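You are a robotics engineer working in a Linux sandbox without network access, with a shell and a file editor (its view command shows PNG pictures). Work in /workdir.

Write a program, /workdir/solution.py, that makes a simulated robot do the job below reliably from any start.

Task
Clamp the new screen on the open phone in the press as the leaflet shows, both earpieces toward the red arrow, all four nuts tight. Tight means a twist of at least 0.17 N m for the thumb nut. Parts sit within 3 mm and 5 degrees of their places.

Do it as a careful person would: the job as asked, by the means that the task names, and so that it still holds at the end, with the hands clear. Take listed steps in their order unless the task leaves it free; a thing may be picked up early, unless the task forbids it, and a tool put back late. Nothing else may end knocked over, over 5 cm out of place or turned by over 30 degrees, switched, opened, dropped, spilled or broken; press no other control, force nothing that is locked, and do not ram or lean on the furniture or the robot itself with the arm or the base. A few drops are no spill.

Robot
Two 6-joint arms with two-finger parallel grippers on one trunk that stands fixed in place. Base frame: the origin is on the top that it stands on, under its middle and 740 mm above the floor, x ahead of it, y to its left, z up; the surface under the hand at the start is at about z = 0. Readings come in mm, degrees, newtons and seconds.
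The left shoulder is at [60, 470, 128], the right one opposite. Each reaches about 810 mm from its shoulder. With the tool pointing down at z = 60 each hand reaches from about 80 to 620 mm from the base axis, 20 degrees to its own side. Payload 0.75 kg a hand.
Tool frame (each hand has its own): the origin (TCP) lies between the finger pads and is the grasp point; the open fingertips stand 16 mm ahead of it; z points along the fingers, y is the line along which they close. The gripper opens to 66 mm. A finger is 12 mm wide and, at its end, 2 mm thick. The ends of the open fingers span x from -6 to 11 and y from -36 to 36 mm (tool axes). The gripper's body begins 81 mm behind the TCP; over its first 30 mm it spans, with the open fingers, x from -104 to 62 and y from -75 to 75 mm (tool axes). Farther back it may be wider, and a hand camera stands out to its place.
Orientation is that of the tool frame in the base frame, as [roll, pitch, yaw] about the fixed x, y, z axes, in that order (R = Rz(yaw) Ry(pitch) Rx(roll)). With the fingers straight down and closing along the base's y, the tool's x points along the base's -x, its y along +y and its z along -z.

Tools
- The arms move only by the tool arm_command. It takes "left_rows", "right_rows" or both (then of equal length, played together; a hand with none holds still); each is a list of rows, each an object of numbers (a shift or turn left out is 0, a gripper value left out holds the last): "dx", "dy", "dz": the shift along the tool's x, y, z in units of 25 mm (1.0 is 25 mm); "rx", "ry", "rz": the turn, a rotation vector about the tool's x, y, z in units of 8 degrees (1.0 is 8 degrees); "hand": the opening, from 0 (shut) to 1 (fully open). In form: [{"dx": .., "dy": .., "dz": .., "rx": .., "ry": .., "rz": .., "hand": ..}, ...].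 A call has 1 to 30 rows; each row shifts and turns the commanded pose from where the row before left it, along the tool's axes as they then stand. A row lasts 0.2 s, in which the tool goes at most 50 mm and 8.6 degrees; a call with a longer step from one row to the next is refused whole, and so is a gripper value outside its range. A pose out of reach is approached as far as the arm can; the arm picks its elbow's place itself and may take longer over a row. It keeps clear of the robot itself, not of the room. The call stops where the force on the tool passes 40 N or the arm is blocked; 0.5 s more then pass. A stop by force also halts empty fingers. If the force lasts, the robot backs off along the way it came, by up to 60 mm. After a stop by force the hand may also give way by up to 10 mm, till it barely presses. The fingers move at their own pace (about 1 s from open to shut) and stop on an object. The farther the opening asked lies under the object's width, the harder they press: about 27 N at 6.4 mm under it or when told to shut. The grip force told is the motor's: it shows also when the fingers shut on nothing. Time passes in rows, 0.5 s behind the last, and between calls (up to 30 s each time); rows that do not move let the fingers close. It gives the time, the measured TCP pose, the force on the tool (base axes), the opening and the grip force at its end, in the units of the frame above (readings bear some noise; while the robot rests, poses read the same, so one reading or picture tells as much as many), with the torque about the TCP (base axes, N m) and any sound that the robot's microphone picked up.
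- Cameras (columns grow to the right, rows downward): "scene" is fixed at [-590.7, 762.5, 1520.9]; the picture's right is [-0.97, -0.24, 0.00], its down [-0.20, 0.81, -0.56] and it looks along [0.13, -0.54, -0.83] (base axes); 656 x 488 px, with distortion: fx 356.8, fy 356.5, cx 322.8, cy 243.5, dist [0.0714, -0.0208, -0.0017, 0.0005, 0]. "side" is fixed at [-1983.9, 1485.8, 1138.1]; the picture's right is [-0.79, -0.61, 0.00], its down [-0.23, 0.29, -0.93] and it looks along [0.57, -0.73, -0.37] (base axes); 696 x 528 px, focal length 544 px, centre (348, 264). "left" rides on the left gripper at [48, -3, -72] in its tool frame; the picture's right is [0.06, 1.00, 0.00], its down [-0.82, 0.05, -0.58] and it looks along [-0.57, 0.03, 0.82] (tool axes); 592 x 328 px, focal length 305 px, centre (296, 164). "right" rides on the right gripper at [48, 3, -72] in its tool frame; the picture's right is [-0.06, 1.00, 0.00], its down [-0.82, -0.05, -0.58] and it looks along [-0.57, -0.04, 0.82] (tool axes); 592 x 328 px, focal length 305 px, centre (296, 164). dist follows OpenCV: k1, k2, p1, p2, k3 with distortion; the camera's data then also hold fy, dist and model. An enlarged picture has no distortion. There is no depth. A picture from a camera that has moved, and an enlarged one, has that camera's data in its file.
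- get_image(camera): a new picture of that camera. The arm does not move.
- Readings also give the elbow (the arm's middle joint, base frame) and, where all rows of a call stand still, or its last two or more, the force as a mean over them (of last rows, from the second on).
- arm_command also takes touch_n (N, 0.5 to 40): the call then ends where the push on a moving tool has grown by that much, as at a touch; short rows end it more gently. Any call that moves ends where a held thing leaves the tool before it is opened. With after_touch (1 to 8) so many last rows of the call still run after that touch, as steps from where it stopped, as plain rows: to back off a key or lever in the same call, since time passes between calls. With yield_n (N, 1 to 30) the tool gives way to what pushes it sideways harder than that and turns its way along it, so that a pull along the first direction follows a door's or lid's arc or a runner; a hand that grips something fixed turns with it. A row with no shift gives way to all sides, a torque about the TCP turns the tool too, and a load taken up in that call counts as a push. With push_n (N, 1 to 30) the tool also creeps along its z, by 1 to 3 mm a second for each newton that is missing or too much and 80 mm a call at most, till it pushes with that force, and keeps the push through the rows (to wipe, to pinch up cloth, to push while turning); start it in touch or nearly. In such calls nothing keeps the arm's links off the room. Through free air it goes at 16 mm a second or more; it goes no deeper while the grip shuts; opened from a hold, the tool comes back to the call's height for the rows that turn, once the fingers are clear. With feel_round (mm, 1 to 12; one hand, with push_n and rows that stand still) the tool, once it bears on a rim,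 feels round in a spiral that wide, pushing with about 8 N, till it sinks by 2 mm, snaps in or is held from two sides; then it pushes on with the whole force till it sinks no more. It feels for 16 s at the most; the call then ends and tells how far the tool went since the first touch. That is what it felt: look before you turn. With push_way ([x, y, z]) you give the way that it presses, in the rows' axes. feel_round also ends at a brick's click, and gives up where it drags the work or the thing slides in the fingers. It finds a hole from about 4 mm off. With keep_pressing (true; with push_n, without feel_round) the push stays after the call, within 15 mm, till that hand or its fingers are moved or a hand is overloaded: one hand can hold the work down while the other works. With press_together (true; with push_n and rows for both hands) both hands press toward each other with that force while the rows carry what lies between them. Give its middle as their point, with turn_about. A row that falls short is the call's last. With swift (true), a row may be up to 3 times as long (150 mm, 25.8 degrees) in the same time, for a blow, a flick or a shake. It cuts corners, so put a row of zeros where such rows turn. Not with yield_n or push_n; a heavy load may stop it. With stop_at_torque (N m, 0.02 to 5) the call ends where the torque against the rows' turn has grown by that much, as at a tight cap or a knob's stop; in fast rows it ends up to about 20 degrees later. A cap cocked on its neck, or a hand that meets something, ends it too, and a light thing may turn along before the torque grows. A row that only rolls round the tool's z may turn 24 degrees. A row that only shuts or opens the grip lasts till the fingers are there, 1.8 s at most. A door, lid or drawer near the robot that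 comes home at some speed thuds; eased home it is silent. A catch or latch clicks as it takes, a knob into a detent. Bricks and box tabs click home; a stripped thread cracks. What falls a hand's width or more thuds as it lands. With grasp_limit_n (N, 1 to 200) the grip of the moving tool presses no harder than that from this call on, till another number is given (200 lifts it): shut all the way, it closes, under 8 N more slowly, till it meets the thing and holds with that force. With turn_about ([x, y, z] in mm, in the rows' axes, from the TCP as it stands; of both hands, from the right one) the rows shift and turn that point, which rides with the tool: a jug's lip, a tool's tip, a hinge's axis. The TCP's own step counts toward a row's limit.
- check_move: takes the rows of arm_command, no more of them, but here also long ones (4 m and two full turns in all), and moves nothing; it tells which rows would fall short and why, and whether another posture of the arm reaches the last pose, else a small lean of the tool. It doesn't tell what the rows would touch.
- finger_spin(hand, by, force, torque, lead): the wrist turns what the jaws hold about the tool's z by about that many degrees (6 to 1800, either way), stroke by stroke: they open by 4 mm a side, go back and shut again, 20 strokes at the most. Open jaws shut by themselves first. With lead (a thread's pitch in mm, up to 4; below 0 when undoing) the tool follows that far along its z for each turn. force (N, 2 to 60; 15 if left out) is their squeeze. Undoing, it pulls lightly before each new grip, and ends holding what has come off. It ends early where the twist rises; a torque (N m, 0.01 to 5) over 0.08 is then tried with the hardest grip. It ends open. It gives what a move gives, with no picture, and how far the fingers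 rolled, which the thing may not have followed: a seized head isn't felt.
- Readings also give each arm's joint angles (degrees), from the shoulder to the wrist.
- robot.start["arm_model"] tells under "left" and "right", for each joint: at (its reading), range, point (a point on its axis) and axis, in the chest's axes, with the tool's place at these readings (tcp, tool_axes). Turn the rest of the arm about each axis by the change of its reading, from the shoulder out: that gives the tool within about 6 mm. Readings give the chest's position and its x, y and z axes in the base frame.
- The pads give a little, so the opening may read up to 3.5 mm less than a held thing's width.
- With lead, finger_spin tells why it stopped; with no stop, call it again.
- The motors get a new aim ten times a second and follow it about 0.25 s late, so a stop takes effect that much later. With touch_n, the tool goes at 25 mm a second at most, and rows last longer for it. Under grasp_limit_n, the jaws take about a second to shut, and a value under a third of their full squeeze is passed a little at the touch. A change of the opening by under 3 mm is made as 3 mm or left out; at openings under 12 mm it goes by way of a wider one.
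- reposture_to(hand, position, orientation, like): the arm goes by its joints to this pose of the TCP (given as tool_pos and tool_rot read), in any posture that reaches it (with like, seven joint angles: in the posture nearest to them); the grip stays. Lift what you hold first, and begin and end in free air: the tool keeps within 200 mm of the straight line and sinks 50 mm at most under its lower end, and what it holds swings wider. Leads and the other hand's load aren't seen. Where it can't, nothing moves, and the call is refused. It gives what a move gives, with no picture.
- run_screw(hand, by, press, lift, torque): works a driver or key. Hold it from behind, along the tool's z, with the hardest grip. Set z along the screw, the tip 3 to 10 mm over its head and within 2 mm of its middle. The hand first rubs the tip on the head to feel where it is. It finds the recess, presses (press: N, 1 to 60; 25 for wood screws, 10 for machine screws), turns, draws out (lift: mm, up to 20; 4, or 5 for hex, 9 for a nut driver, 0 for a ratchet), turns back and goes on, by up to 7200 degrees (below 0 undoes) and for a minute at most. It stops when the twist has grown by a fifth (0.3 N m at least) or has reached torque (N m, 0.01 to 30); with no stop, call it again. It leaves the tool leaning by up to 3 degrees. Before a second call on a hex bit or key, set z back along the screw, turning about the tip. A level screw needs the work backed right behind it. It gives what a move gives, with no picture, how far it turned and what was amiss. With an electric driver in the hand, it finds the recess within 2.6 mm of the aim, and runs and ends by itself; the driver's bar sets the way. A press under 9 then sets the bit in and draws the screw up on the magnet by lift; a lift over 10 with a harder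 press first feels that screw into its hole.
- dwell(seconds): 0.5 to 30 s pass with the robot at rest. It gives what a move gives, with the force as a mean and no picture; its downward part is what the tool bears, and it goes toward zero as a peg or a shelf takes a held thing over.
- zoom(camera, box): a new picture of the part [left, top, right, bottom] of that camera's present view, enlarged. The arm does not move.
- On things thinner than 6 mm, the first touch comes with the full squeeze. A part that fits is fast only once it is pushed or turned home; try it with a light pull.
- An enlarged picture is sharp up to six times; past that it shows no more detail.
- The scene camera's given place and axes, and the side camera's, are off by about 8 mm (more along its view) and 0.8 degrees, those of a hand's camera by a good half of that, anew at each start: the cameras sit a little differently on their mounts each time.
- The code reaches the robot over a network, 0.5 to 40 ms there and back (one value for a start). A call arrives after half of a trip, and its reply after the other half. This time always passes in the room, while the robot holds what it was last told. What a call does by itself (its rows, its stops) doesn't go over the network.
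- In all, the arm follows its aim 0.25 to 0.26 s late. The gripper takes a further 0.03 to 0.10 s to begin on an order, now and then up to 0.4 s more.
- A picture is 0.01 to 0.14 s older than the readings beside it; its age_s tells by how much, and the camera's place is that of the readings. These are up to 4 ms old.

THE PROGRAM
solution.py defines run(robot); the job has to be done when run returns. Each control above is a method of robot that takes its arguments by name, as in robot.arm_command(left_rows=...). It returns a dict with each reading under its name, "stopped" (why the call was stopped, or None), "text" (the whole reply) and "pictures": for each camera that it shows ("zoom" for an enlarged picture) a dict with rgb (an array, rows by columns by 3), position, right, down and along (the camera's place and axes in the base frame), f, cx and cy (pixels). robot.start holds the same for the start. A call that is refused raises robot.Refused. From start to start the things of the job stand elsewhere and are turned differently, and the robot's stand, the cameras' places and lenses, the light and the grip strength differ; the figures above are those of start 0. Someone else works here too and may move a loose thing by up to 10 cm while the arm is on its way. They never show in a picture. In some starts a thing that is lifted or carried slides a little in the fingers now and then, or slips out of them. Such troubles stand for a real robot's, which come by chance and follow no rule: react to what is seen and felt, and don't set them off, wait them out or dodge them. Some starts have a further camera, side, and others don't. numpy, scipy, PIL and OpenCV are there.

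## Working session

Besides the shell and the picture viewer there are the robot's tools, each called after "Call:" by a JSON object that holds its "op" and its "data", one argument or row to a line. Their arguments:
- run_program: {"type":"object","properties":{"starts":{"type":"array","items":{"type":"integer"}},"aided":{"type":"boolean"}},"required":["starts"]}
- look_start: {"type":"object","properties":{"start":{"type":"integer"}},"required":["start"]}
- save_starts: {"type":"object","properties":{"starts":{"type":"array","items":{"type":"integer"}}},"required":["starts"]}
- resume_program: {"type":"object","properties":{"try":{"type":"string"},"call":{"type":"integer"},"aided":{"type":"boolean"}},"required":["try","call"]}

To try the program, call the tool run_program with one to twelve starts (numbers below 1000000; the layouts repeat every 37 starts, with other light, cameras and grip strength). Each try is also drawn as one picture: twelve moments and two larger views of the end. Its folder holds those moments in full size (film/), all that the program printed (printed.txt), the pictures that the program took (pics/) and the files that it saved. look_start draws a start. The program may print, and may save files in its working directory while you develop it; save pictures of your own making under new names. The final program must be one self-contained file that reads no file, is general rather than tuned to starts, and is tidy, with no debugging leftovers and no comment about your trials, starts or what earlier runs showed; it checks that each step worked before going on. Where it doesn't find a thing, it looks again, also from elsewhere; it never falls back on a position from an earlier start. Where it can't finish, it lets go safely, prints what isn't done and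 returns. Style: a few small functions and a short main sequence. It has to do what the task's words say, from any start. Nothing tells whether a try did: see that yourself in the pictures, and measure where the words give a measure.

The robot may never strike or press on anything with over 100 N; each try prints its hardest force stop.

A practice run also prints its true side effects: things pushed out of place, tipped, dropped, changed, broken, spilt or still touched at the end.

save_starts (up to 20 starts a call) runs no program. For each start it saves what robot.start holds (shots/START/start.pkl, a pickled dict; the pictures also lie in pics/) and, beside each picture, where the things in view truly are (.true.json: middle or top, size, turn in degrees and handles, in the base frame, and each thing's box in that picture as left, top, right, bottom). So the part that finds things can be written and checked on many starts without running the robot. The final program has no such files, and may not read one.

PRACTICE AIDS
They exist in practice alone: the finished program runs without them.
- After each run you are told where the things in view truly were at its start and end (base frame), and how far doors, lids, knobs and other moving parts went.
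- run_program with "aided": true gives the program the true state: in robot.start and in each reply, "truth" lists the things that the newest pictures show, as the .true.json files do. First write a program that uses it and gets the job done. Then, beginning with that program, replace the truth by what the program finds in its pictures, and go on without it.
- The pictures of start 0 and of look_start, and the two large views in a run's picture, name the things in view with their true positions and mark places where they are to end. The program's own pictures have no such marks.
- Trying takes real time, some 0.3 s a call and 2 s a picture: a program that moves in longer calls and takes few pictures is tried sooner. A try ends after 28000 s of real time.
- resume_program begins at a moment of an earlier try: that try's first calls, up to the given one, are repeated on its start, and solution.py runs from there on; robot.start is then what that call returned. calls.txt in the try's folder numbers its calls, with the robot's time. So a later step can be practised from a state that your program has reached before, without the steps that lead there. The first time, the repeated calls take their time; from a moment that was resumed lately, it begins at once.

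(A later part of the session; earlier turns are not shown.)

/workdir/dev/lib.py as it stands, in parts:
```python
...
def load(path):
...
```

```bash
cd /workdir/runs; for d in 025*; do echo == $d; grep -E "^(CATCH|TQ|TRUTH|UNDO|FWD|TOTAL)" $d/out.txt | cut -c1-330 | head -24; done; ls 025*/ | head -20
```

```text
== 025_start16
CATCH -90.0 [185.0, -44.0, 75.0] [-2.5, 6.4, 7.7]
TOTAL first 172 yaw 98.0 [185.0, -44.0, 74.0] corr -0 228.3
TOTAL down 2070 yaw 0.0 [185.0, -44.0, 69.0] corr 1 321.8
FWD 0.08 0.08 0.07 0.07 0.12 0.08 0.08 0.07 0.06 0.1 0.07 0.07 0.1 0.09 0.06 0.11 0.14 0.2 0.2 0.26 0.31 0.34 0.38 0.55 op 22.2 q6 -47 [-2.2, 5.0, -0.5]
TOTAL stop 2160 yaw -90.0 [185.0, -44.0, 69.0] corr -4 347.0
UNDO -0.27 -0.31 -0.27 -0.27 -0.28 -0.3 -0.22 -0.23 -0.2 -0.16 -0.16 -0.15 -0.08 -0.1 -0.08 -0.09 op 22.0 q6 8 [-2.2, 7.4, -0.1]
UNDO -0.08 -0.04 -0.02 -0.06 op 22.0 q6 -32 [-1.1, 7.4, 0.0]
FWD 0.04 0.05 0.07 0.04 0.06 0.07 0.05 0.08 0.06 0.08 0.06 0.12 0.15 0.2 0.26 0.27 0.3 0.34 0.48 op 22.2 q6 42 [0.9, -3.8, 0.3]
TOTAL again 2160 yaw -90.0 [185.0, -44.0, 69.0] corr -2 383.7
CATCH 91.0 [185.0, 32.0, 75.0] [3.3, 10.5, 15.6]
TOTAL first 160 yaw -69.0 [185.0, 32.0, 74.0] corr -1 440.7
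TOTAL down 2066 yaw -175.0 [185.0, 32.0, 69.0] corr -3 533.7
FWD 0.04 0.04 0.03 0.06 0.01 0.03 0.06 0.03 0.04 0.06 0.05 0.05 0.08 0.06 0.09 0.04 0.09 0.11 0.17 0.17 0.22 0.28 op 22.0 q6 -47 [-0.6, -3.7, -0.6]
TOTAL stop 2152 yaw 99.0 [185.0, 32.0, 69.0] corr -1 557.4
UNDO -0.32 -0.26 -0.25 -0.22 -0.21 -0.18 -0.16 -0.11 -0.13 -0.09 -0.03 -0.03 -0.04 -0.11 -0.03 -0.02 op 22.0 q6 11 [-3.0, -13.0, -1.6]
UNDO -0.07 -0.05 -0.01 -0.07 op 22.0 q6 -29 [-2.9, -9.5, -0.6]
FWD 0.05 0.07 0.05 0.07 0.06 0.04 0.06 0.08 0.07 0.09 0.1 0.06 0.09 0.08 0.14 0.21 0.21 0.24 0.3 0.26 0.49 op 22.2 q6 52 [2.2, 2.3, -1.2]
TOTAL again 2160 yaw 91.0 [185.0, 32.0, 69.0] corr -2 595.0
CATCH -31.0 [251.0, 32.0, 75.0] [2.0, 2.3, 8.8]
TOTAL first 178 yaw 151.0 [251.0, 32.0, 74.0] corr 1 634.2
TOTAL down 2069 yaw 60.0 [251.0, 32.0, 69.0] corr -0 721.9
FWD 0.07 0.04 0.05 0.05 0.03 0.1 0.04 0.06 0.07 0.11 0.07 0.04 0.08 0.07 0.04 0.08 0.1 0.18 0.17 0.27 0.27 0.32 0.3 0.54 0.55 0.63 0.62 0.48 0.25 0.12 0.27 0.33 0.43 0.57 0.42 1.03 op 21.1 q6 35 [-6.2, -15.3, -0.3]
TOTAL stop 2160 yaw -31.0 [251.0, 32.0, 69.0] corr -50 758.0
UNDO -0.27 -0.3 -0.34 -0.28 -0.31 -0.28 -0.24 -0.24 -0.21 -0.21 -0.17 -0.18 -0.12 -0.06 -0.08 -0.11 op 22.0 q6 -1 [2.9, 7.1, -0.2]
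== 025_start4
CATCH 88.0 [235.0, 6.0, 75.0] [3.1, -8.9, 16.5]
TOTAL first 161 yaw -73.0 [235.0, 6.0, 74.0] corr 2 259.0
TOTAL down 2070 yaw 178.0 [235.0, 6.0, 69.0] corr 0 354.6
FWD 0.1 0.09 0.09 0.02 0.11 0.04 0.1 0.07 0.1 0.1 0.08 0.1 0.09 0.08 0.08 0.16 0.18 0.24 0.26 0.27 0.4 0.36 0.45 0.49 op 22.6 q6 -41 [-1.6, -0.6, -0.2]
TOTAL stop 2158 yaw 90.0 [235.0, 6.0, 69.0] corr -6 380.2
UNDO -0.3 -0.25 -0.28 -0.29 -0.27 -0.19 -0.21 -0.16 -0.13 -0.13 -0.14 -0.12 -0.09 -0.05 -0.02 -0.02 op 22.2 q6 11 [0.5, 0.4, -0.6]
UNDO -0.04 -0.03 -0.1 -0.01 op 22.2 q6 -28 [-0.7, -0.2, 0.1]
FWD 0.05 0.05 0.04 -0.01 0.12 0.08 0.02 0.09 0.07 0.11 0.09 0.14 0.17 0.21 0.23 0.31 0.31 0.24 0.53 op 22.2 q6 45 [-5.2, 10.6, 0.5]
TOTAL again 2158 yaw 90.0 [235.0, 6.0, 69.0] corr -2 417.2
CATCH 30.0 [235.0, 82.0, 75.0] [2.8, -8.7, 14.9]
TOTAL first 150 yaw -120.0 [235.0, 82.0, 74.0] corr -0 468.2
TOTAL down 2070 yaw 120.0 [235.0, 82.0, 69.0] corr 0 565.6
FWD 0.11 0.09 0.07 0.09 0.07 0.04 0.11 0.06 0.11 0.06 0.1 0.1 0.11 0.11 0.11 0.1 0.1 0.13 0.1 0.15 0.15 0.2 0.22 0.31 op 22.2 q6 -23 [-0.5, 1.5, -1.0]
TOTAL stop 2164 yaw 26.0 [235.0, 82.0, 69.0] corr -1 590.9
UNDO -0.19 -0.15 -0.19 -0.14 -0.12 -0.07 -0.04 -0.05 -0.02 -0.05 -0.11 -0.09 -0.11 -0.09 -0.1 0.01 op 22.2 q6 -11 [-1.1, 3.3, -4.1]
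UNDO -0.02 -0.06 -0.01 -0.05 op 22.2 q6 -51 [2.9, -6.9, 1.8]
FWD 0.03 0.02 0.04 0.04 0.02 0.0 -0.01 0.05 0.04 0.03 0.06 0.14 0.01 0.0 0.07 0.12 0.21 0.25 0.23 0.37 0.38 0.53 op 22.2 q6 35 [-0.5, -1.6, 0.4]
TOTAL again 2176 yaw 14.0 [235.0, 82.0, 69.0] corr -2 630.3
CATCH -152.0 [301.0, 6.0, 75.0] [6.9, 11.6, 12.9]
TOTAL first 176 yaw 32.0 [301.0, 6.0, 74.0] corr 0 678.5
TOTAL down 2070 yaw -62.0 [301.0, 6.0, 69.0] corr 1 794.9
FWD 0.06 0.04 0.03 0.03 0.08 0.08 0.08 0.05 0.14 0.06 0.07 0.07 0.08 0.09 0.04 0.08 0.11 0.16 0.2 0.25 0.27 0.28 0.31 0.54 0.57 0.54 0.51 0.55 0.56 0.48 0.5 0.59 0.57 0.54 0.88 op 21.4 q6 15 [3.1, 7.9, 11.0]
TOTAL stop 2160 yaw -152.0 [301.0, 6.0, 69.0] corr -47 828.4
UNDO -0.29 -0.31 -0.27 -0.29 -0.31 -0.27 -0.22 -0.2 -0.21 -0.2 -0.16 -0.16 -0.07 -0.09 -0.05 -0.07 op 22.2 q6 -18 [-0.3, -0.7, 0.1]
025_start16/:
calls.txt
film
film.png
out.txt
pics
printed.txt
solution.py

025_start4/:
calls.txt
film
film.png
out.txt
pics
printed.txt
solution.py
```

```bash
cd /workdir/runs; for d in 021* 022*; do echo == $d; grep -E "^(CATCH|TQ|TRUTH|UNDO|FWD|TOTAL)" $d/out.txt | cut -c1-250 | head -70; done; cat ../dev/x4.py; grep -E "^(CATCH|TQ|TRUTH|UNDO|FWD|TOTAL)" 024*/out.txt | wc -l
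```

```text
== 021_start16
TRUTH start  pad[219, -7] late[218, -5] [(185, -44, 71, 139), (185, 32, 71, 165)] 1446.7
TRUTH down reen[219, -6]  pad[219, -7] late[218, -5] [(185, -44, 71, 139), (185, 32, 71, 165), (251, -44, 70, 79), (251, 32, 71, 30)] 1569.2
TRUTH down reen[219, -6]  pad[219, -7] late[218, -5] [(185, -44, 71, 139), (185, 32, 70, 22), (251, 32, 71, 30)] 1617.3
TRUTH down reen[219, -6]  pad[219, -7] late[218, -5] [(185, -44, 70, 76), (185, 32, 70, 22), (251, -44, 70, 79), (251, 32, 71, 30)] 1668.5
TRUTH down  pad[219, -7] late[218, -5] [(185, 32, 70, 22), (251, 32, 70, -112)] 1716.1
TQ 0 z 6.25 0.03 0.05 0.02 0.04 0.02 0.01 0.07 0.04 0.05 0.08 0.04 0.05 op 22.0
TRUTH round 0  pad[219, -7] late[218, -5] [(185, -44, 70, 76), (185, 32, 70, 22), (251, -44, 69, -11)] 1741.9
TQ 0 z 6.25 0.05 0.05 0.04 0.09 0.01 0.09 0.03 0.12 0.03 0.1 0.05 0.09 op 22.0
TRUTH round 0 reen[219, -6]  pad[219, -7] late[218, -5] [(185, -44, 70, 76), (185, 32, 69, -67), (251, -44, 69, -11), (251, 32, 70, -112)] 1774.7
TQ 0 z 6.25 0.02 0.07 0.05 0.11 0.02 0.05 0.08 0.11 0.07 0.09 0.12 0.06 op 22.0
TRUTH round 0 reen[219, -6]  pad[219, -7] late[218, -5] [(185, -44, 70, -14), (185, 32, 69, -67)] 1805.5
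TQ 0 z 6.25 0.03 0.04 0.03 0.04 0.06 0.02 0.09 0.01 0.02 0.08 0.06 0.06 op 22.0
TRUTH round 0 reen[219, -6]  pad[219, -7] late[218, -5] [(185, -44, 70, -14), (185, 32, 69, -67), (251, -44, 69, -11), (251, 32, 69, 158)] 1837.9
TQ 1 z 6.00 0.0 0.02 0.09 0.1 0.12 0.12 0.05 0.12 0.06 0.11 0.14 0.21 op 22.0
TRUTH round 1  pad[219, -7] late[218, -5] [(185, -44, 70, -14), (185, 32, 69, -67), (251, -44, 69, -100)] 1868.8
TQ 1 z 6.00 0.06 0.04 0.01 0.08 0.08 0.07 0.11 0.11 0.11 0.17 0.15 0.11 op 22.0
TRUTH round 1 reen[218, -6]  pad[219, -7] late[218, -5] [(185, -44, 70, -14), (185, 32, 69, -157), (251, -44, 69, -100), (251, 32, 69, 158)] 1902.0
TQ 1 z 6.00 0.05 0.02 0.11 0.08 0.07 0.15 0.08 0.06 0.02 0.09 0.07 0.03 op 22.0
TRUTH round 1 reen[218, -6]  pad[219, -7] late[218, -5] [(185, -44, 69, -104), (185, 32, 69, -157)] 1932.7
TQ 1 z 6.00 0.04 0.01 0.07 0.02 0.07 0.06 0.09 0.09 0.08 0.09 0.12 0.11 op 22.0
TRUTH round 1 reen[218, -6]  pad[219, -7] late[218, -5] [(185, -44, 69, -104), (185, 32, 69, -157), (251, -44, 69, -100), (251, 32, 69, 69)] 1965.2
TQ 2 z 5.75 0.17 0.19 0.17 0.23 0.22 0.32 0.26 0.3 0.27 0.31 0.25 0.36 op 22.0
TRUTH round 2  pad[219, -7] late[218, -5] [(185, -44, 69, -104), (185, 32, 69, -157), (251, -44, 69, 173)] 1995.8
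TQ 2 z 5.75 0.17 0.12 0.11 0.22 0.13 0.22 0.24 0.23 0.21 0.17 0.24 0.21 op 22.0
TRUTH round 2 reen[218, -6]  pad[219, -7] late[218, -5] [(185, -44, 69, -104), (185, 32, 69, 117), (251, -44, 69, 173), (251, 32, 69, 69)] 2041.7
TQ 2 z 5.75 0.07 0.08 0.06 0.06 0.1 0.06 0.08 0.08 0.06 0.05 0.08 0.06 op 22.0
TRUTH round 2 reen[218, -6]  pad[219, -7] late[218, -5] [(185, -44, 69, 167), (185, 32, 69, 117)] 2072.3
TQ 2 z 5.75 0.07 0.04 0.07 0.05 0.05 0.06 0.01 0.03 0.08 0.04 0.07 0.09 op 22.0
TRUTH round 2 reen[218, -6]  pad[219, -7] late[218, -5] [(185, -44, 69, 167), (185, 32, 69, 117), (251, -44, 69, 173), (251, 32, 69, -21)] 2105.0
TQ 3 z 5.71 0.32 0.43 op 22.2
TRUTH round 3  pad[219, -7] late[218, -5] [(185, -44, 69, 167), (185, 32, 69, 117), (251, -44, 69, 161)] 2128.3
TQ 3 z 5.50 0.19 0.18 0.2 0.22 0.26 0.24 0.28 0.32 0.36 0.39 0.34 0.35 op 22.0
TRUTH round 3 reen[218, -6]  pad[219, -7] late[217, -5] [(185, 32, 69, 30), (251, 32, 69, -21)] 2155.0
TQ 3 z 5.50 0.04 0.1 0.07 0.09 0.11 0.05 0.11 0.07 0.07 0.09 0.17 0.07 op 22.0
TRUTH round 3 reen[218, -6]  pad[219, -7] late[217, -5] [(185, -44, 69, 77), (185, 32, 69, 32)] 2180.0
TQ 3 z 5.50 0.05 0.13 0.17 0.16 0.18 0.17 0.22 0.21 0.25 0.27 0.31 0.33 op 22.0
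TRUTH round 3 reen[218, -6]  pad[219, -6] late[217, -5] [(185, -44, 69, 77), (185, 32, 69, 33), (251, -44, 69, 167), (251, 32, 69, -109)] 2213.0
TQ 4 z 5.40 0.23 0.2 0.33 0.31 0.52 op 22.7
TRUTH round 4 reen[218, -6]  pad[219, -6] late[217, -5] [(185, 32, 69, 5), (251, 32, 69, -109)] 2241.7
TQ 4 z 5.25 0.07 0.1 0.04 0.1 0.13 0.04 0.18 0.16 0.12 0.18 0.24 0.18 op 22.0
TRUTH round 4 reen[218, -6]  pad[218, -6] late[217, -5] [(185, -44, 69, -12), (185, 32, 69, 5)] 2270.0
TQ 4 z 5.40 0.29 0.34 0.39 0.38 0.41 op 22.0
TRUTH round 4 reen[218, -6]  pad[218, -6] late[217, -5] [(185, -44, 69, -12), (185, 32, 69, 5), (251, -44, 69, 167), (251, 32, 69, -143)] 2297.5
TQ 5 z 5.07 0.3 0.27 0.32 0.28 0.33 0.4 0.38 0.39 0.45 op 22.2
TRUTH round 5 reen[218, -6]  pad[218, -6] late[217, -5] [(185, -44, 69, -75), (185, 32, 69, 5)] 2326.4
TQ 6 z 5.50 0.09 0.07 0.08 0.06 0.05 0.11 0.11 0.1 0.1 0.5 op 23.1
TRUTH round 6 reen[218, -6]  pad[218, -6] late[217, -5] [(185, -44, 69, -75), (185, 32, 69, 5), (251, -44, 69, 97), (251, 32, 69, -143)] 2358.6
TQ 6 z 5.38 0.54 op 22.4
TRUTH round 6 reen[218, -6]  pad[218, -6] late[217, -5] [(185, 32, 69, 5), (251, 32, 69, -143)] 2383.2
TQ 6 z 5.04 0.46 op 22.2
TRUTH round 6 reen[218, -6]  pad[218, -6] late[217, -5] [(185, -44, 69, -79), (185, 32, 69, 5), (251, -44, 69, 97), (251, 32, 69, -143)] 2411.9
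TQ 6 z 5.38 0.46 op 22.2
TRUTH round 6 reen[218, -6]  pad[218, -6] late[217, -5] [(185, -44, 69, -79), (185, 32, 69, 5), (251, -44, 69, 97), (251, 32, 69, -149)] 2431.1
UNDO -0.04 -0.05 -0.02 -0.07 -0.03 -0.1 -0.08 -0.05 -0.03 -0.06 -0.03 -0.04 -0.05 -0.06 -0.03 -0.02 -0.06 -0.11 -0.04 -0.05 -0.05 0.0 -0.04 -0.04 -0.08 -0.08 -0.1 -0.12 -0.1 -0.08 op 22.2
TRUTH undone  pad[218, -6] late[217, -5] [(185, -44, 69, -79), (185, 32, 69, 5), (251, -44, 69, -138)] 2481.2
UNDO -0.06 -0.03 -0.04 -0.11 -0.07 -0.1 -0.07 -0.09 -0.11 -0.08 -0.1 -0.11 -0.07 -0.1 -0.13 -0.05 -0.05 -0.1 -0.06 -0.07 -0.1 -0.07 -0.04 -0.09 -0.04 -0.09 -0.05 -0.09 -0.01 -0.09 op 22.0
TRUTH undone reen[218, -6]  pad[218, -6] late[217, -5] [(185, 32, 69, 124), (251, 32, 69, -149)] 2518.0
== 022_start16
DONE=8
FLATS=np.array([flat(yaw=22.5+45*k) for k in range(8)])
def regrip(arm, nut, low):
    for _ in range(4):
        tools = nut.pose @ FLATS @ grip_of(NUT, 0, NUT.bite)
        rolls = arm.joints_for(tools)[:, 5]
        first = np.where(rolls > low, rolls, np.inf).argmin()
        arm.set_fingers(NUT_OPENING)
        arm.roll(rolls[first] - arm.q[5])
        arm.hover(tools[first], 1.1)
        arm.set_fingers(0)
        check_grip(arm, NUT)
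        log('  regrip',arm.opening,'q6 %.0f'%arm.q[5])
        if arm.opening<23: return
        nut.pose=nut.pose@flat(yaw=30)
def truth(b,tag):
    T=b.robot.get_image(camera='scene')['truth']
    o=' '.join('%s%s'%(t['name'][-4:],np.array(t['centre'][:2]).astype(int).tolist()) for t in T if t['name'] in('pressure plate',) or 'screen' in t['name'][-6:] or 'pad' in t['name'])
    n=sorted((int(t['centre'][0]),int(t['centre'][1]),int(t['centre'][2]),int(t['yaw'])) for t in T if t['name']=='thumb nut')
    log('TRUTH',tag,o,n,max(a.reply['clock'] for a in b.arms))
def approach(b,nut):
    move=b.plan(nut,nut.pose[None],4,b.arms,True);arm=move.arm
    log('SCREW',arm.side,nut.pose[:3,3].round(1))
    b.travel(arm,arm.leaned(raised(nut.pose@move.grip,22)),NUT_OPENING);z=nut.pose[2,3]
    try: look_at_nut(b,arm,nut)
    except Trouble as e: log('TROUBLE',e)
    arm.glide(raised(nut.pose@move.grip,12),5)
    return arm,*roll_range(b,arm,nut),z

def stepping(arm,nut,size,count,tag,stop=9):
    tq=[];q=arm.q[5]
    for i in range(count):
        arm.roll(size);tq.append(arm.reply[arm.side+'_ft_torque'][2])
        if abs(tq[-1])>stop:break
    d=arm.q[5]-q
    if nut: nut.pose=nut.pose@flat(z=-d/360,yaw=-d);nut.total+=d
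    log(tag,*tq,'op',arm.opening,'q6 %.0f'%arm.q[5]);return abs(tq[-1])>stop
def fix(b,arm,nut):
    T=b.robot.get_image(camera=arm.side)['truth'];t=min((t for t in T if t['name']=='thumb nut'),key=lambda t:norm(np.array(t['centre'][:2])-nut.pose[:2,3]))
    e=(nut.yaw0-nut.total-t['yaw']+180)%360-180;nut.total+=e
    nut.pose=flat(*nut.pose[:3,3],t['yaw'])
    log('TOTAL',nut.tag,'depth %.2f'%((nut.total-nut.contact)/360),'yaw',t['yaw'],'corr %.0f'%e,[(t['name'][-4:],t['centre'][:2]) for t in T if t['name']=='pressure plate'],arm.reply['clock'])
def go(b,nut):
    arm=nut.arm;tools=nut.pose@FLATS@grip_of(NUT,0,NUT.bite);tool=tools[abs(arm.joints_for(tools)[:,5]+100).argmin()]
    b.travel(arm,raised(tool,22),NUT_OPENING);fix(b,arm,nut);arm.glide(raised(tool,12),5);return arm
def leave(arm): arm.set_fingers(NUT_OPENING);arm.rise(25,8)
def probe(b,nut,after=0):
    arm=go(b,nut);regrip(arm,nut,-130);stepping(arm,nut,-2,8,'UNDO '+nut.tag);stepping(arm,nut,2,8+after,'FWD '+nut.tag,.5);leave(arm)
def experiment(b):
    nuts=[t for t in b.things if t.kind is NUT]
    for t in nuts:t.pose=raised(t.pose,-3.6)
    near=lambda x,y:min(nuts,key=lambda t:norm(t.pose[:2,3]-[x,y]))
    order=A,B,C,D=[near(251,-44),near(186,33),near(186,-44),near(251,33)]
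    A.pose=raised(A.pose,3.2)
    for n,tag,y,c in zip(order,'ABCD',(79+1720,165,139,30),(1814,628,650,611)): n.tag,n.yaw0,n.contact,n.total,n.arm=tag,y,c,0,b.arms[0]
    for depth in(0,.3,.52,.67):
        for nut in order:
            arm=go(b,nut);want=nut.contact+depth*360
            while want-nut.total>4:
                regrip(arm,nut,-161);left=want-nut.total;fast=min(left-(28 if depth else 0),164-arm.q[5])
                q=arm.q[5];turn_nut(arm,nut,fast);nut.total+=arm.q[5]-q
                if depth: stepping(arm,nut,4,7,'TQ %s %.2f'%(nut.tag,depth),.5);break
            leave(arm)
    stepping(arm,None,2,10,'FREE');stepping(arm,None,-2,10,'FREE');stepping(arm,None,4,10,'FREE')
    for nut in order: probe(b,nut)
    probe(b,D,8)
    for nut in order[:3]: probe(b,nut)
    for nut in order: go(b,nut);leave(arm)
56
```

```bash
cd /workdir; cat runs/025_start16/printed.txt | head -30; ls start0 start0/pics; python3 - <<'E'
import json,glob
f=sorted(glob.glob('/workdir/shots/*/pics/*right*.true.json'))[0];print(f)
for g in sorted(glob.glob(f.rsplit('/',1)[0]+'/*.true.json'))[:4]:
    T=json.load(open(g))
    print(g,type(T))
    for t in (T if isinstance(T,list) else T.get('things',[])): print('  ',json.dumps(t)[:260])
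E
```

```text
start0:
pics

start0/pics:
000_left.json
000_left.png
000_right.json
000_right.png
000_scene.json
000_scene.png
000_side.json
000_side.png
/workdir/shots/0/pics/000_right.true.json
/workdir/shots/0/pics/000_left.true.json <class 'dict'>
   {"name": "press bed", "centre": [273.0, 272.0, 18.0], "size": [122.0, 58.0, 8.0], "yaw": 0.0, "tilt": 0, "foot_top_z": [14.0, 22.0]}
   {"name": "open phone", "centre": [180.0, 164.0, 18.0], "size": [122.0, 58.0, 8.0], "yaw": -90.0, "tilt": 0, "foot_top_z": [14.0, 22.0]}
   {"name": "new screen", "centre": [258.0, 164.0, 15.0], "size": [122.0, 58.0, 3.0], "yaw": -90.0, "tilt": 0, "foot_top_z": [14.0, 17.0]}
   {"name": "press pad", "centre": [336.0, 164.0, 18.0], "size": [122.0, 58.0, 8.0], "yaw": -90.0, "tilt": 0, "foot_top_z": [14.0, 22.0]}
   {"name": "pressure plate", "centre": [246.0, -491.0, 4.0], "size": [122.0, 58.0, 8.0], "yaw": 142.0, "tilt": 0, "foot_top_z": [0.0, 8.0]}
   {"name": "guide pin", "centre": [348.0, -224.0, 26.0], "size": [10.0, 10.0, 44.0], "yaw": 90.0, "tilt": 0, "foot_top_z": [4.0, 48.0]}
   {"name": "guide pin", "centre": [348.0, -262.0, 26.0], "size": [10.0, 10.0, 44.0], "yaw": 90.0, "tilt": 0, "foot_top_z": [4.0, 48.0]}
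   {"name": "guide pin", "centre": [348.0, -300.0, 26.0], "size": [10.0, 10.0, 44.0], "yaw": 90.0, "tilt": 0, "foot_top_z": [4.0, 48.0]}
   {"name": "guide pin", "centre": [348.0, -338.0, 26.0], "size": [10.0, 10.0, 44.0], "yaw": 90.0, "tilt": 0, "foot_top_z": [4.0, 48.0]}
   {"name": "clamp bar", "centre": [95.0, -113.0, 5.0], "size": [18.0, 90.0, 10.0], "yaw": -93.0, "tilt": 0, "foot_top_z": [0.0, 10.0]}
   {"name": "clamp bar", "centre": [195.0, -362.0, 5.0], "size": [18.0, 90.0, 10.0], "yaw": -63.0, "tilt": 0, "foot_top_z": [0.0, 10.0]}
   {"name": "thumb nut", "centre": [339.0, -104.0, 7.0], "size": [25.0, 25.0, 14.0], "yaw": 98.0, "tilt": 0, "foot_top_z": [0.0, 14.0]}
   {"name": "thumb nut", "centre": [297.0, -463.0, 12.0], "size": [25.0, 25.0, 14.0], "yaw": -33.0, "tilt": 90, "foot_top_z": [-5.0, 28.0]}
   {"name": "thumb nut", "centre": [413.0, -319.0, 7.0], "size": [25.0, 25.0, 14.0], "yaw": -62.0, "tilt": 0, "foot_top_z": [0.0, 14.0]}
   {"name": "thumb nut", "centre": [393.0, -412.0, 7.0], "size": [25.0, 25.0, 14.0], "yaw": 10.0, "tilt": 0, "foot_top_z": [0.0, 14.0]}
   {"name": "leaflet", "centre": [487.0, -56.0, 133.0], "size": [420.0, 193.0, 265.0], "yaw": -90.0, "tilt": 0, "foot_top_z": [0.0, 265.0], "box": [0, 84, 28, 151]}
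/workdir/shots/0/pics/000_right.true.json <class 'dict'>
   {"name": "press bed", "centre": [273.0, 272.0, 18.0], "size": [122.0, 58.0, 8.0], "yaw": 0.0, "tilt": 0, "foot_top_z": [14.0, 22.0]}
   {"name": "open phone", "centre": [180.0, 164.0, 18.0], "size": [122.0, 58.0, 8.0], "yaw": -90.0, "tilt": 0, "foot_top_z": [14.0, 22.0]}
   {"name": "new screen", "centre": [258.0, 164.0, 15.0], "size": [122.0, 58.0, 3.0], "yaw": -90.0, "tilt": 0, "foot_top_z": [14.0, 17.0]}
   {"name": "press pad", "centre": [336.0, 164.0, 18.0], "size": [122.0, 58.0, 8.0], "yaw": -90.0, "tilt": 0, "foot_top_z": [14.0, 22.0]}
   {"name": "pressure plate", "centre": [246.0, -491.0, 4.0], "size": [122.0, 58.0, 8.0], "yaw": 142.0, "tilt": 0, "foot_top_z": [0.0, 8.0], "box": [0, 0, 11, 4]}
   {"name": "guide pin", "centre": [348.0, -224.0, 26.0], "size": [10.0, 10.0, 44.0], "yaw": 90.0, "tilt": 0, "foot_top_z": [4.0, 48.0], "box": [312, 32, 327, 52]}
   {"name": "guide pin", "centre": [348.0, -262.0, 26.0], "size": [10.0, 10.0, 44.0], "yaw": 90.0, "tilt": 0, "foot_top_z": [4.0, 48.0], "box": [272, 34, 283, 54]}
   {"name": "guide pin", "centre": [348.0, -300.0, 26.0], "size": [10.0, 10.0, 44.0], "yaw": 90.0, "tilt": 0, "foot_top_z": [4.0, 48.0], "box": [227, 36, 244, 56]}
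   {"name": "guide pin", "centre": [348.0, -338.0, 26.0], "size": [10.0, 10.0, 44.0], "yaw": 90.0, "tilt": 0, "foot_top_z": [4.0, 48.0], "box": [183, 37, 204, 58]}
   {"name": "clamp bar", "centre": [95.0, -113.0, 5.0], "size": [18.0, 90.0, 10.0], "yaw": -93.0, "tilt": 0, "foot_top_z": [0.0, 10.0]}
   {"name": "clamp bar", "centre": [195.0, -362.0, 5.0], "size": [18.0, 90.0, 10.0], "yaw": -63.0, "tilt": 0, "foot_top_z": [0.0, 10.0]}
   {"name": "thumb nut", "centre": [339.0, -104.0, 7.0], "size": [25.0, 25.0, 14.0], "yaw": 98.0, "tilt": 0, "foot_top_z": [0.0, 14.0], "box": [429, 7, 460, 37]}
   {"name": "thumb nut", "centre": [297.0, -463.0, 12.0], "size": [25.0, 25.0, 14.0], "yaw": -33.0, "tilt": 90, "foot_top_z": [-5.0, 28.0], "box": [36, 0, 54, 5]}
   {"name": "thumb nut", "centre": [413.0, -319.0, 7.0], "size": [25.0, 25.0, 14.0], "yaw": -62.0, "tilt": 0, "foot_top_z": [0.0, 14.0], "box": [217, 92, 241, 118]}
   {"name": "thumb nut", "centre": [393.0, -412.0, 7.0], "size": [25.0, 25.0, 14.0], "yaw": 10.0, "tilt": 0, "foot_top_z": [0.0, 14.0], "box": [122, 78, 151, 104]}
   {"name": "leaflet", "centre": [487.0, -56.0, 133.0], "size": [420.0, 193.0, 265.0], "yaw": -90.0, "tilt": 0, "foot_top_z": [0.0, 265.0], "box": [277, 68, 592, 328]}
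/workdir/shots/0/pics/000_scene.true.json <class 'dict'>
   {"name": "press bed", "centre": [273.0, 272.0, 18.0], "size": [122.0, 58.0, 8.0], "yaw": 0.0, "tilt": 0, "foot_top_z": [14.0, 22.0], "box": [150, 290, 179, 308]}
   {"name": "open phone", "centre": [180.0, 164.0, 18.0], "size": [122.0, 58.0, 8.0], "yaw": -90.0, "tilt": 0, "foot_top_z": [14.0, 22.0], "box": [182, 270, 205, 295]}
   {"name": "new screen", "centre": [258.0, 164.0, 15.0], "size": [122.0, 58.0, 3.0], "yaw": -90.0, "tilt": 0, "foot_top_z": [14.0, 17.0], "box": [167, 267, 190, 292]}
   {"name": "press pad", "centre": [336.0, 164.0, 18.0], "size": [122.0, 58.0, 8.0], "yaw": -90.0, "tilt": 0, "foot_top_z": [14.0, 22.0], "box": [151, 263, 174, 288]}
   {"name": "pressure plate", "centre": [246.0, -491.0, 4.0], "size": [122.0, 58.0, 8.0], "yaw": 142.0, "tilt": 0, "foot_top_z": [0.0, 8.0], "box": [223, 173, 243, 189]}
   {"name": "guide pin", "centre": [348.0, -224.0, 26.0], "size": [10.0, 10.0, 44.0], "yaw": 90.0, "tilt": 0, "foot_top_z": [4.0, 48.0]}
   {"name": "guide pin", "centre": [348.0, -262.0, 26.0], "size": [10.0, 10.0, 44.0], "yaw": 90.0, "tilt": 0, "foot_top_z": [4.0, 48.0]}
   {"name": "guide pin", "centre": [348.0, -300.0, 26.0], "size": [10.0, 10.0, 44.0], "yaw": 90.0, "tilt": 0, "foot_top_z": [4.0, 48.0]}
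   {"name": "guide pin", "centre": [348.0, -338.0, 26.0], "size": [10.0, 10.0, 44.0], "yaw": 90.0, "tilt": 0, "foot_top_z": [4.0, 48.0]}
   {"name": "clamp bar", "centre": [95.0, -113.0, 5.0], "size": [18.0, 90.0, 10.0], "yaw": -93.0, "tilt": 0, "foot_top_z": [0.0, 10.0], "box": [225, 236, 240, 242]}
   {"name": "clamp bar", "centre": [195.0, -362.0, 5.0], "size": [18.0, 90.0, 10.0], "yaw": -63.0, "tilt": 0, "foot_top_z": [0.0, 10.0], "box": [224, 196, 242, 202]}
   {"name": "thumb nut", "centre": [339.0, -104.0, 7.0], "size": [25.0, 25.0, 14.0], "yaw": 98.0, "tilt": 0, "foot_top_z": [0.0, 14.0], "box": [185, 228, 191, 233]}
   {"name": "thumb nut", "centre": [297.0, -463.0, 12.0], "size": [25.0, 25.0, 14.0], "yaw": -33.0, "tilt": 90, "foot_top_z": [-5.0, 28.0]}
   {"name": "thumb nut", "centre": [413.0, -319.0, 7.0], "size": [25.0, 25.0, 14.0], "yaw": -62.0, "tilt": 0, "foot_top_z": [0.0, 14.0]}
   {"name": "thumb nut", "centre": [393.0, -412.0, 7.0], "size": [25.0, 25.0, 14.0], "yaw": 10.0, "tilt": 0, "foot_top_z": [0.0, 14.0]}
   {"name": "leaflet", "centre": [487.0, -56.0, 133.0], "size": [420.0, 193.0, 265.0], "yaw": -90.0, "tilt": 0, "foot_top_z": [0.0, 265.0], "box": [93, 164, 192, 273]}
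/workdir/shots/0/pics/000_side.true.json <class 'dict'>
   {"name": "press bed", "centre": [273.0, 272.0, 18.0], "size": [122.0, 58.0, 8.0], "yaw": 0.0, "tilt": 0, "foot_top_z": [14.0, 22.0], "box": [124, 293, 143, 305]}
   {"name": "open phone", "centre": [180.0, 164.0, 18.0], "size": [122.0, 58.0, 8.0], "yaw": -90.0, "tilt": 0, "foot_top_z": [14.0, 22.0], "box": [148, 290, 176, 303]}
   {"name": "new screen", "centre": [258.0, 164.0, 15.0], "size": [122.0, 58.0, 3.0], "yaw": -90.0, "tilt": 0, "foot_top_z": [14.0, 17.0], "box": [139, 287, 166, 298]}
   {"name": "press pad", "centre": [336.0, 164.0, 18.0], "size": [122.0, 58.0, 8.0], "yaw": -90.0, "tilt": 0, "foot_top_z": [14.0, 22.0], "box": [129, 282, 157, 294]}
   {"name": "pressure plate", "centre": [246.0, -491.0, 4.0], "size": [122.0, 58.0, 8.0], "yaw": 142.0, "tilt": 0, "foot_top_z": [0.0, 8.0], "box": [248, 252, 260, 262]}
   {"name": "guide pin", "centre": [348.0, -224.0, 26.0], "size": [10.0, 10.0, 44.0], "yaw": 90.0, "tilt": 0, "foot_top_z": [4.0, 48.0]}
   {"name": "guide pin", "centre": [348.0, -262.0, 26.0], "size": [10.0, 10.0, 44.0], "yaw": 90.0, "tilt": 0, "foot_top_z": [4.0, 48.0]}
   {"name": "guide pin", "centre": [348.0, -300.0, 26.0], "size": [10.0, 10.0, 44.0], "yaw": 90.0, "tilt": 0, "foot_top_z": [4.0, 48.0]}
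   {"name": "guide pin", "centre": [348.0, -338.0, 26.0], "size": [10.0, 10.0, 44.0], "yaw": 90.0, "tilt": 0, "foot_top_z": [4.0, 48.0]}
   {"name": "clamp bar", "centre": [95.0, -113.0, 5.0], "size": [18.0, 90.0, 10.0], "yaw": -93.0, "tilt": 0, "foot_top_z": [0.0, 10.0]}
   {"name": "clamp bar", "centre": [195.0, -362.0, 5.0], "size": [18.0, 90.0, 10.0], "yaw": -63.0, "tilt": 0, "foot_top_z": [0.0, 10.0], "box": [235, 264, 251, 267]}
   {"name": "thumb nut", "centre": [339.0, -104.0, 7.0], "size": [25.0, 25.0, 14.0], "yaw": 98.0, "tilt": 0, "foot_top_z": [0.0, 14.0]}
   {"name": "thumb nut", "centre": [297.0, -463.0, 12.0], "size": [25.0, 25.0, 14.0], "yaw": -33.0, "tilt": 90, "foot_top_z": [-5.0, 28.0]}
   {"name": "thumb nut", "centre": [413.0, -319.0, 7.0], "size": [25.0, 25.0, 14.0], "yaw": -62.0, "tilt": 0, "foot_top_z": [0.0, 14.0]}
   {"name": "thumb nut", "centre": [393.0, -412.0, 7.0], "size": [25.0, 25.0, 14.0], "yaw": 10.0, "tilt": 0, "foot_top_z": [0.0, 14.0]}
   {"name": "leaflet", "centre": [487.0, -56.0, 133.0], "size": [420.0, 193.0, 265.0], "yaw": -90.0, "tilt": 0, "foot_top_z": [0.0, 265.0], "box": [115, 214, 206, 287]}
```

```bash
cd /workdir/runs; grep -hE "TROUBLE" 019*/out.txt | sed -E 's/ [0-9.]+$//' | sort | uniq -c | sort -rn; for d in 019*; do echo $d $(grep -c . $d/out.txt) $(grep -E "^DONE" $d/out.txt | awk '{print $2 substr($3,1,3) ":" $NF}' | tr '\n' ' '); done
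```

```text
     11 TROUBLE the right arm was stopped on its way
     10 TROUBLE the clamp bar does not go into its place
      8 TROUBLE the clamp bar cannot be gripped
      8 TROUBLE a nut is not on its stud
      6 TROUBLE the thumb nut is not where it was
      5 TROUBLE the thumb nut is no longer where it was
      4 TROUBLE the pressure plate does not sit in its place
      3 TROUBLE the thumb nut cannot be gripped
      3 TROUBLE the phone is no longer where it was
      3 TROUBLE the left arm was stopped on its way
      2 TROUBLE the guide pin is no longer where it was
      2 TROUBLE the fingers do not get down beside the thumb nut
      1 TROUBLE the thumb nut does not sit in its place
      1 TROUBLE the phone does not go into its place
      1 TROUBLE the left hand does not get to its place
      1 TROUBLE the fingers do not hold the clamp bar
019_start0 838 guidepin:233.3 guidepin:369.8 guidepin:411.4 guidepin:455.1 bed513:513.7 phone566:566.8 screen669:669.3 pad721:721.4 clampbar:906.7 clampbar:985.4 thumbnut:1030.8 thumbnut:1598.3 thumbnut:1755.4
019_start1 365
019_start11 552 guidepin:234.7 guidepin:281.7 guidepin:326.8 guidepin:370.0 bed433:433.2 phone505:505.1 screen620:620.0 pad693:693.9 pressurepla:748.2 clampbar:804.7
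019_start13 550 guidepin:306.6 guidepin:347.0 guidepin:388.0 guidepin:444.4 bed515:515.2
019_start14 953 guidepin:235.4 guidepin:276.6 guidepin:320.8 guidepin:375.9 bed442:442.4 phone496:496.4 screen546:546.6 pad595:595.8 pressurepla:653.2 clampbar:1250.4 clampbar:1408.9 thumbnut:1776.1
019_start15 49
019_start16 1050 guidepin:220.2 guidepin:262.4 guidepin:310.1 guidepin:353.5 bed411:411.9 phone457:457.1 screen506:506.4 pad554:554.5 clampbar:756.4 clampbar:999.2 thumbnut:1046.7 thumbnut:1163.6 thumbnut:1270.7 thumbnut:1438.2
019_start19 971 guidepin:228.6 guidepin:278.6 guidepin:326.7 guidepin:378.3 bed450:450.9 phone506:506.3 screen565:565.1 pad610:610.8 clampbar:805.0 clampbar:852.8 thumbnut:896.9 thumbnut:1087.7 thumbnut:1190.3 thumbnut:1335.9
019_start2 1286 guidepin:225.7 guidepin:275.9 guidepin:321.6 guidepin:446.6 bed520:520.2 phone650:650.9 screen725:725.7 pad775:775.4
019_start5 36
019_start7 42
019_start9 42
```

```bash
cd /workdir/runs; grep -h "shut" 019*/out.txt | awk '{print FILENAME, $NF}' | awk '{printf "%s ", $2}' | cut -c1-600; echo; for d in 019*; do echo -n "$d "; grep "shut" $d/out.txt | awk '{s+=$NF;n++} END{if(n)print s/n; else print ""}'; done; grep -B3 "not on its stud" 019*/out.txt | cut -c1-200 | head -60; grep -E "^  nut |refit thumb nut.* z [78]" 019_start1[69]/out.txt | cut -c1-170 | head -60
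```

```text
27.2 26.6 28.0 26.8 26.5 26.7 27.3 27.0 27.0 26.9 26.9 27.2 27.0 26.7 27.6 27.0 26.9 29.7 30.1 30.2 29.8 29.9 29.8 27.0 26.3 27.0 27.3 26.8 27.0 27.2 26.4 26.7 27.0 26.9 33.0 33.1 33.0 32.8 32.9 33.1 32.7 32.9 32.5 33.0 30.9 30.6 31.6 31.0 29.9 31.1 31.3 30.9 31.3 31.1 30.9 31.4 30.8 31.2 31.5 30.7 33.2 33.0 33.0 32.7 33.3 32.9 32.9 32.4 33.1 32.8 34.2 33.3 33.1 33.1 32.8 33.4 33.0 33.2 33.0 32.6 31.9 32.1 32.7 32.6 32.3 32.8 33.2 33.0 33.3 33.1 33.1 33.2 32.8 32.6 33.6 32.8 32.5 32.7 33.5 32.8 32.6 33.2 32.7 33.2 32.7 32.3 32.8 32.8 32.9 

019_start0 27.0176
019_start1 29.9167
019_start11 26.8727
019_start13 32.9
019_start14 31.0125
019_start15 
019_start16 33.075
019_start19 32.8188
019_start2 32.8529
019_start5 
019_start7 
019_start9 
019_start16/out.txt-   turn 5 True q6 -135 tq 0.32 op 22.7 [-0.5 -0.3 -1.2] [0.0, -5.7, 0.1] 2034.5
019_start16/out.txt-SCREWED 8.94665934602699 -161.0 165.0
019_start16/out.txt-  refit thumb nut [-0.3 -0.2  0.6 -0.1  0.4 -0.5] z 76.0 lean 0 0.52 0.52 33
019_start16/out.txt:TROUBLE a nut is not on its stud 2039.4
--
019_start16/out.txt-   turn 4 True q6 -132 tq 0.67 op 22.4 [-0.4 -0.4  0.2] [1.8, 5.4, 0.7] 2143.2
019_start16/out.txt-SCREWED 12.153959500205929 -161.0 165.0
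019_start16/out.txt-  refit thumb nut [-0.4  0.4  0.8  0.   0.1 10. ] z 76.5 lean 0 0.62 0.62 40
019_start16/out.txt:TROUBLE a nut is not on its stud 2148.1
--
019_start16/out.txt-   turn 4 True q6 -133 tq 0.61 op 22.4 [-0.4 -0.5 -0.5] [3.0, 8.3, 0.9] 2254.5
019_start16/out.txt-SCREWED 12.256244934191045 -161.0 165.0
019_start16/out.txt-  refit thumb nut [-0.5 -0.   0.1 -0.3  0.2 12.1] z 75.7 lean 0 0.61 0.61 39
019_start16/out.txt:TROUBLE a nut is not on its stud 2259.4
--
019_start16/out.txt-   turn 4 True q6 -132 tq 0.59 op 22.4 [-0.6  0.5 -0.5] [0.9, 0.6, 0.4] 2364.6
019_start16/out.txt-SCREWED 12.393695225334795 -161.0 165.0
019_start16/out.txt-  refit thumb nut [-0.2  0.2  0.6 -0.1  0.2 12. ] z 76.5 lean 0 0.62 0.62 40
019_start16/out.txt:TROUBLE a nut is not on its stud 2369.7
--
019_start16/out.txt-   turn 4 True q6 -133 tq 0.6 op 22.4 [-0.4 -0.1 -0.2] [3.0, 9.6, 1.0] 2477.4
019_start16/out.txt-SCREWED 12.332436276522003 -161.0 165.0
019_start16/out.txt-  refit thumb nut [-0.3  0.1  0.1  0.1  0.4 12.1] z 75.9 lean 0 0.56 0.56 36
019_start16/out.txt:TROUBLE a nut is not on its stud 2482.3
--
019_start16/out.txt-   turn 4 True q6 -133 tq 0.65 op 22.4 [-0.2 -0.7 -0.3] [0.9, 1.9, 0.1] 2588.9
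019_start16/out.txt-SCREWED 12.066637723219742 -161.0 165.0
019_start16/out.txt-  refit thumb nut [-0.2  0.1  0.4 -0.2  0.1 11.9] z 75.9 lean 0 0.61 0.61 39
019_start16/out.txt:TROUBLE a nut is not on its stud 2593.8
--
019_start16/out.txt-   turn 4 True q6 -132 tq 0.64 op 22.4 [-0.3 -0.9  0.2] [0.8, -1.4, -0.4] 2700.9
019_start16/out.txt-SCREWED 11.968599013561061 -161.0 165.0
019_start16/out.txt-  refit thumb nut [-0.4  0.2  0.1 -0.   0.2 12.2] z 75.9 lean 0 0.58 0.58 37
019_start16/out.txt:TROUBLE a nut is not on its stud 2705.9
--
019_start16/out.txt-   turn 4 True q6 -132 tq 0.54 op 22.4 [-0.5  0.1  0.6] [-1.2, -7.4, 1.1] 2818.1
019_start16/out.txt-SCREWED 12.42029812606063 -161.0 165.0
019_start16/out.txt-  refit thumb nut [-0.4  0.3  0.1 -0.2  0.  12.8] z 75.9 lean 0 0.61 0.61 39
019_start16/out.txt:TROUBLE a nut is not on its stud 2823.1
019_start16/out.txt:  refit thumb nut [-0.5 -0.2  0.3 -0.3  0.4  0.4] z 81.7 lean 0 0.72 0.72 46
019_start16/out.txt:  refit thumb nut [-0.4 -0.3 -0.1  0.1  0.2  0.3] z 81.6 lean 0 0.88 0.88 56
019_start16/out.txt:  nut [ 0.04  0.44 11.21] yaw 18.1 ray [-20. -45.  97.]
019_start16/out.txt:  refit thumb nut [ 0.2 -0.1 -0.   0.2 -0.1  6.7] z 78.2 lean 0 0.83 0.83 53
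019_start16/out.txt:  nut [0.09 0.26 7.82] yaw 18.9 ray [  1.  50. 133.]
019_start16/out.txt:  refit thumb nut [ 0.5 -0.   0.1 -0.2  0.1  0.4] z 81.6 lean 0 0.66 0.66 42
019_start16/out.txt:  refit thumb nut [ 0.2  0.1 -0.4  0.4  0.2 -0.6] z 81.2 lean 0 0.89 0.89 57
019_start16/out.txt:  nut [ 0.18 -0.14 10.81] yaw 18.1 ray [-19. -45. 102.]
019_start16/out.txt:  refit thumb nut [-0.   0.3 -0.   0.2  0.2  1.3] z 77.8 lean 0 0.67 0.67 43
019_start16/out.txt:  nut [-0.04 -0.3   7.45] yaw 15.5 ray [ -2.  49. 132.]
019_start16/out.txt:  refit thumb nut [ 0.1  0.6 -0.9  0.5 -0.3 -1.2] z 80.3 lean 1 0.88 0.88 56
019_start16/out.txt:  refit thumb nut [ 0.1  0.5  1.1  0.6 -0.5  0.2] z 81.4 lean 1 0.69 0.69 44
019_start16/out.txt:  nut [ 0.23 -0.51 11.05] yaw 3.4 ray [-14.  46.  99.]
019_start16/out.txt:  refit thumb nut [-0.1  0.3  0.1  0.1 -0.1  2.1] z 78.1 lean 0 0.78 0.78 50
019_start16/out.txt:  nut [-0.33 -0.13  7.75] yaw 29.4 ray [ 31. -37. 135.]
019_start16/out.txt:  refit thumb nut [-0.1 -0.3  0.1  0.6  0.  -3.5] z 81.6 lean 1 0.83 0.83 53
019_start16/out.txt:  refit thumb nut [-0.3 -0.3 -0.2  0.3 -0.  -0.4] z 81.4 lean 0 0.66 0.66 42
019_start16/out.txt:  nut [ 0.26  0.31 10.98] yaw 28.7 ray [ -8.  48. 102.]
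019_start16/out.txt:  refit thumb nut [ 0.2  0.4  0.1  0.1 -0.1  3.2] z 78.1 lean 0 0.72 0.72 46
019_start16/out.txt:  nut [-0.22  0.44  7.73] yaw 27.3 ray [ 30. -41. 132.]
019_start16/out.txt:  refit thumb nut [ 0.9 -0.1 -0.2 -0.5  0.  -0.4] z 78.1 lean 0 0.89 0.89 57
019_start16/out.txt:  nut [-0.21  0.85  7.66] yaw 18.5 ray [-19. -44.  96.]
019_start16/out.txt:  refit thumb nut [ 0.2 -0.5  3.8 -0.  -0.1 -9.3] z 76.0 lean 0 0.8 0.8 51
019_start16/out.txt:  nut [-0.01  0.49  5.6 ] yaw 29.6 ray [-30. -45. 128.]
019_start16/out.txt:  refit thumb nut [-0.2  0.2  0.1  0.  -0.2  0.3] z 78.3 lean 0 0.66 0.66 42
019_start16/out.txt:  nut [-0.16 -0.21  7.88] yaw 29.7 ray [-11. -49.  99.]
019_start16/out.txt:  refit thumb nut [  0.3  -0.3  -0.3  -0.1   0.4 -10.1] z 75.7 lean 0 0.73 0.73 47
019_start16/out.txt:  nut [ 0.08 -0.37  5.27] yaw 15.4 ray [ 48.  11. 129.]
019_start16/out.txt:  refit thumb nut [ 0.4  0.1 -0.1  0.1 -0.4 -0.4] z 78.0 lean 0 0.69 0.69 44
019_start16/out.txt:  nut [0.17 0.38 7.63] yaw 26.9 ray [-13. -49.  96.]
019_start16/out.txt:  refit thumb nut [-0.1 -0.2 -0.1 -0.2  0.1  7.8] z 75.5 lean 0 0.64 0.64 41
019_start16/out.txt:  nut [-0.13  0.13  5.06] yaw 13.8 ray [ 43.  20. 136.]
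019_start16/out.txt:  refit thumb nut [-0.2  0.4  0.2  0.3  0.   0.1] z 78.0 lean 0 0.78 0.78 50
019_start16/out.txt:  nut [ 0.13 -0.43  7.61] yaw 15.6 ray [-23.  44. 100.]
019_start16/out.txt:  refit thumb nut [ 0.1 -0.2  0.1 -0.1 -0.1  1. ] z 75.7 lean 0 0.94 0.94 60
019_start16/out.txt:  nut [ 0.12 -0.13  5.31] yaw 22.2 ray [-40. -26. 134.]
019_start16/out.txt:  refit thumb nut [-0.  -0.3  0.3  0.4  0.3  4.4] z 76.3 lean 1 0.73 0.73 47
019_start16/out.txt:  nut [0.18 0.28 5.91] yaw 4.0 ray [-10.  48.  99.]
019_start16/out.txt:  refit thumb nut [-0.4  0.2  0.1  0.1  0.3 11.4] z 75.7 lean 0 0.8 0.8 51
019_start16/out.txt:  nut [0.13 0.39 5.34] yaw 21.3 ray [-48. -18. 140.]
019_start16/out.txt:  refit thumb nut [ 0.1 -0.2  0.3  0.2 -0.1  0.2] z 76.0 lean 0 0.72 0.72 46
019_start16/out.txt:  nut [-0.07 -0.19  5.57] yaw 15.6 ray [-22.  46.  99.]
019_start16/out.txt:  refit thumb nut [-0.   0.  -0.3  0.4  0.1 12. ] z 75.7 lean 0 0.72 0.72 46
019_start16/out.txt:  nut [0.03 0.03 5.26] yaw 15.0 ray [-12. -51. 135.]
019_start16/out.txt:  refit thumb nut [-0.3 -0.1  0.3  0.   0.2  0.7] z 75.8 lean 0 0.83 0.83 53
019_start16/out.txt:  nut [0.02 0.31 5.38] yaw 14.5 ray [-22. -43. 100.]
019_start16/out.txt:  refit thumb nut [-0.3 -0.1 -0.  -0.2 -0.   8.1] z 75.7 lean 0 0.77 0.77 49
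019_start16/out.txt:  nut [0.06 0.34 5.3 ] yaw 9.7 ray [ 45.  18. 135.]
019_start16/out.txt:  refit thumb nut [ 0.   0.  -0.3  0.1 -0.2  0.6] z 75.4 lean 0 0.84 0.84 54
019_start16/out.txt:  nut [-0.01  0.05  5.03] yaw 22.8 ray [-17. -45.  96.]
019_start16/out.txt:  refit thumb nut [-0.3 -0.2  0.6 -0.1  0.4 -0.5] z 76.0 lean 0 0.52 0.52 33
019_start16/out.txt:  refit thumb nut [ 0.4 -0.5 -0.5 -0.5  0.3 -0.6] z 75.4 lean 0 0.84 0.84 54
019_start16/out.txt:  refit thumb nut [-0.5  0.1  0.   0.1  0.1 -0.8] z 75.8 lean 0 0.89 0.89 57
019_start16/out.txt:  nut [-0.09  0.5   5.35] yaw 20.5 ray [-17. -46.  99.]
019_start16/out.txt:  refit thumb nut [-0.4  0.4  0.8  0.   0.1 10. ] z 76.5 lean 0 0.62 0.62 40
019_start16/out.txt:  refit thumb nut [ 0.8  0.3 -0.5  0.1 -0.7 11.4] z 75.0 lean 1 0.89 0.89 57
019_start16/out.txt:  refit thumb nut [-0.7  0.2  0.7  0.1  0.1  1.1] z 75.7 lean 0 0.89 0.89 57
019_start16/out.txt:  nut [-0.04  0.71  5.32] yaw 20.9 ray [-21. -46.  95.]
019_start16/out.txt:  refit thumb nut [-0.5 -0.   0.1 -0.3  0.2 12.1] z 75.7 lean 0 0.61 0.61 39
019_start16/out.txt:  refit thumb nut [ 0.1  0.3 -0.5  0.2 -0.8 10.7] z 75.4 lean 1 0.89 0.89 57
```

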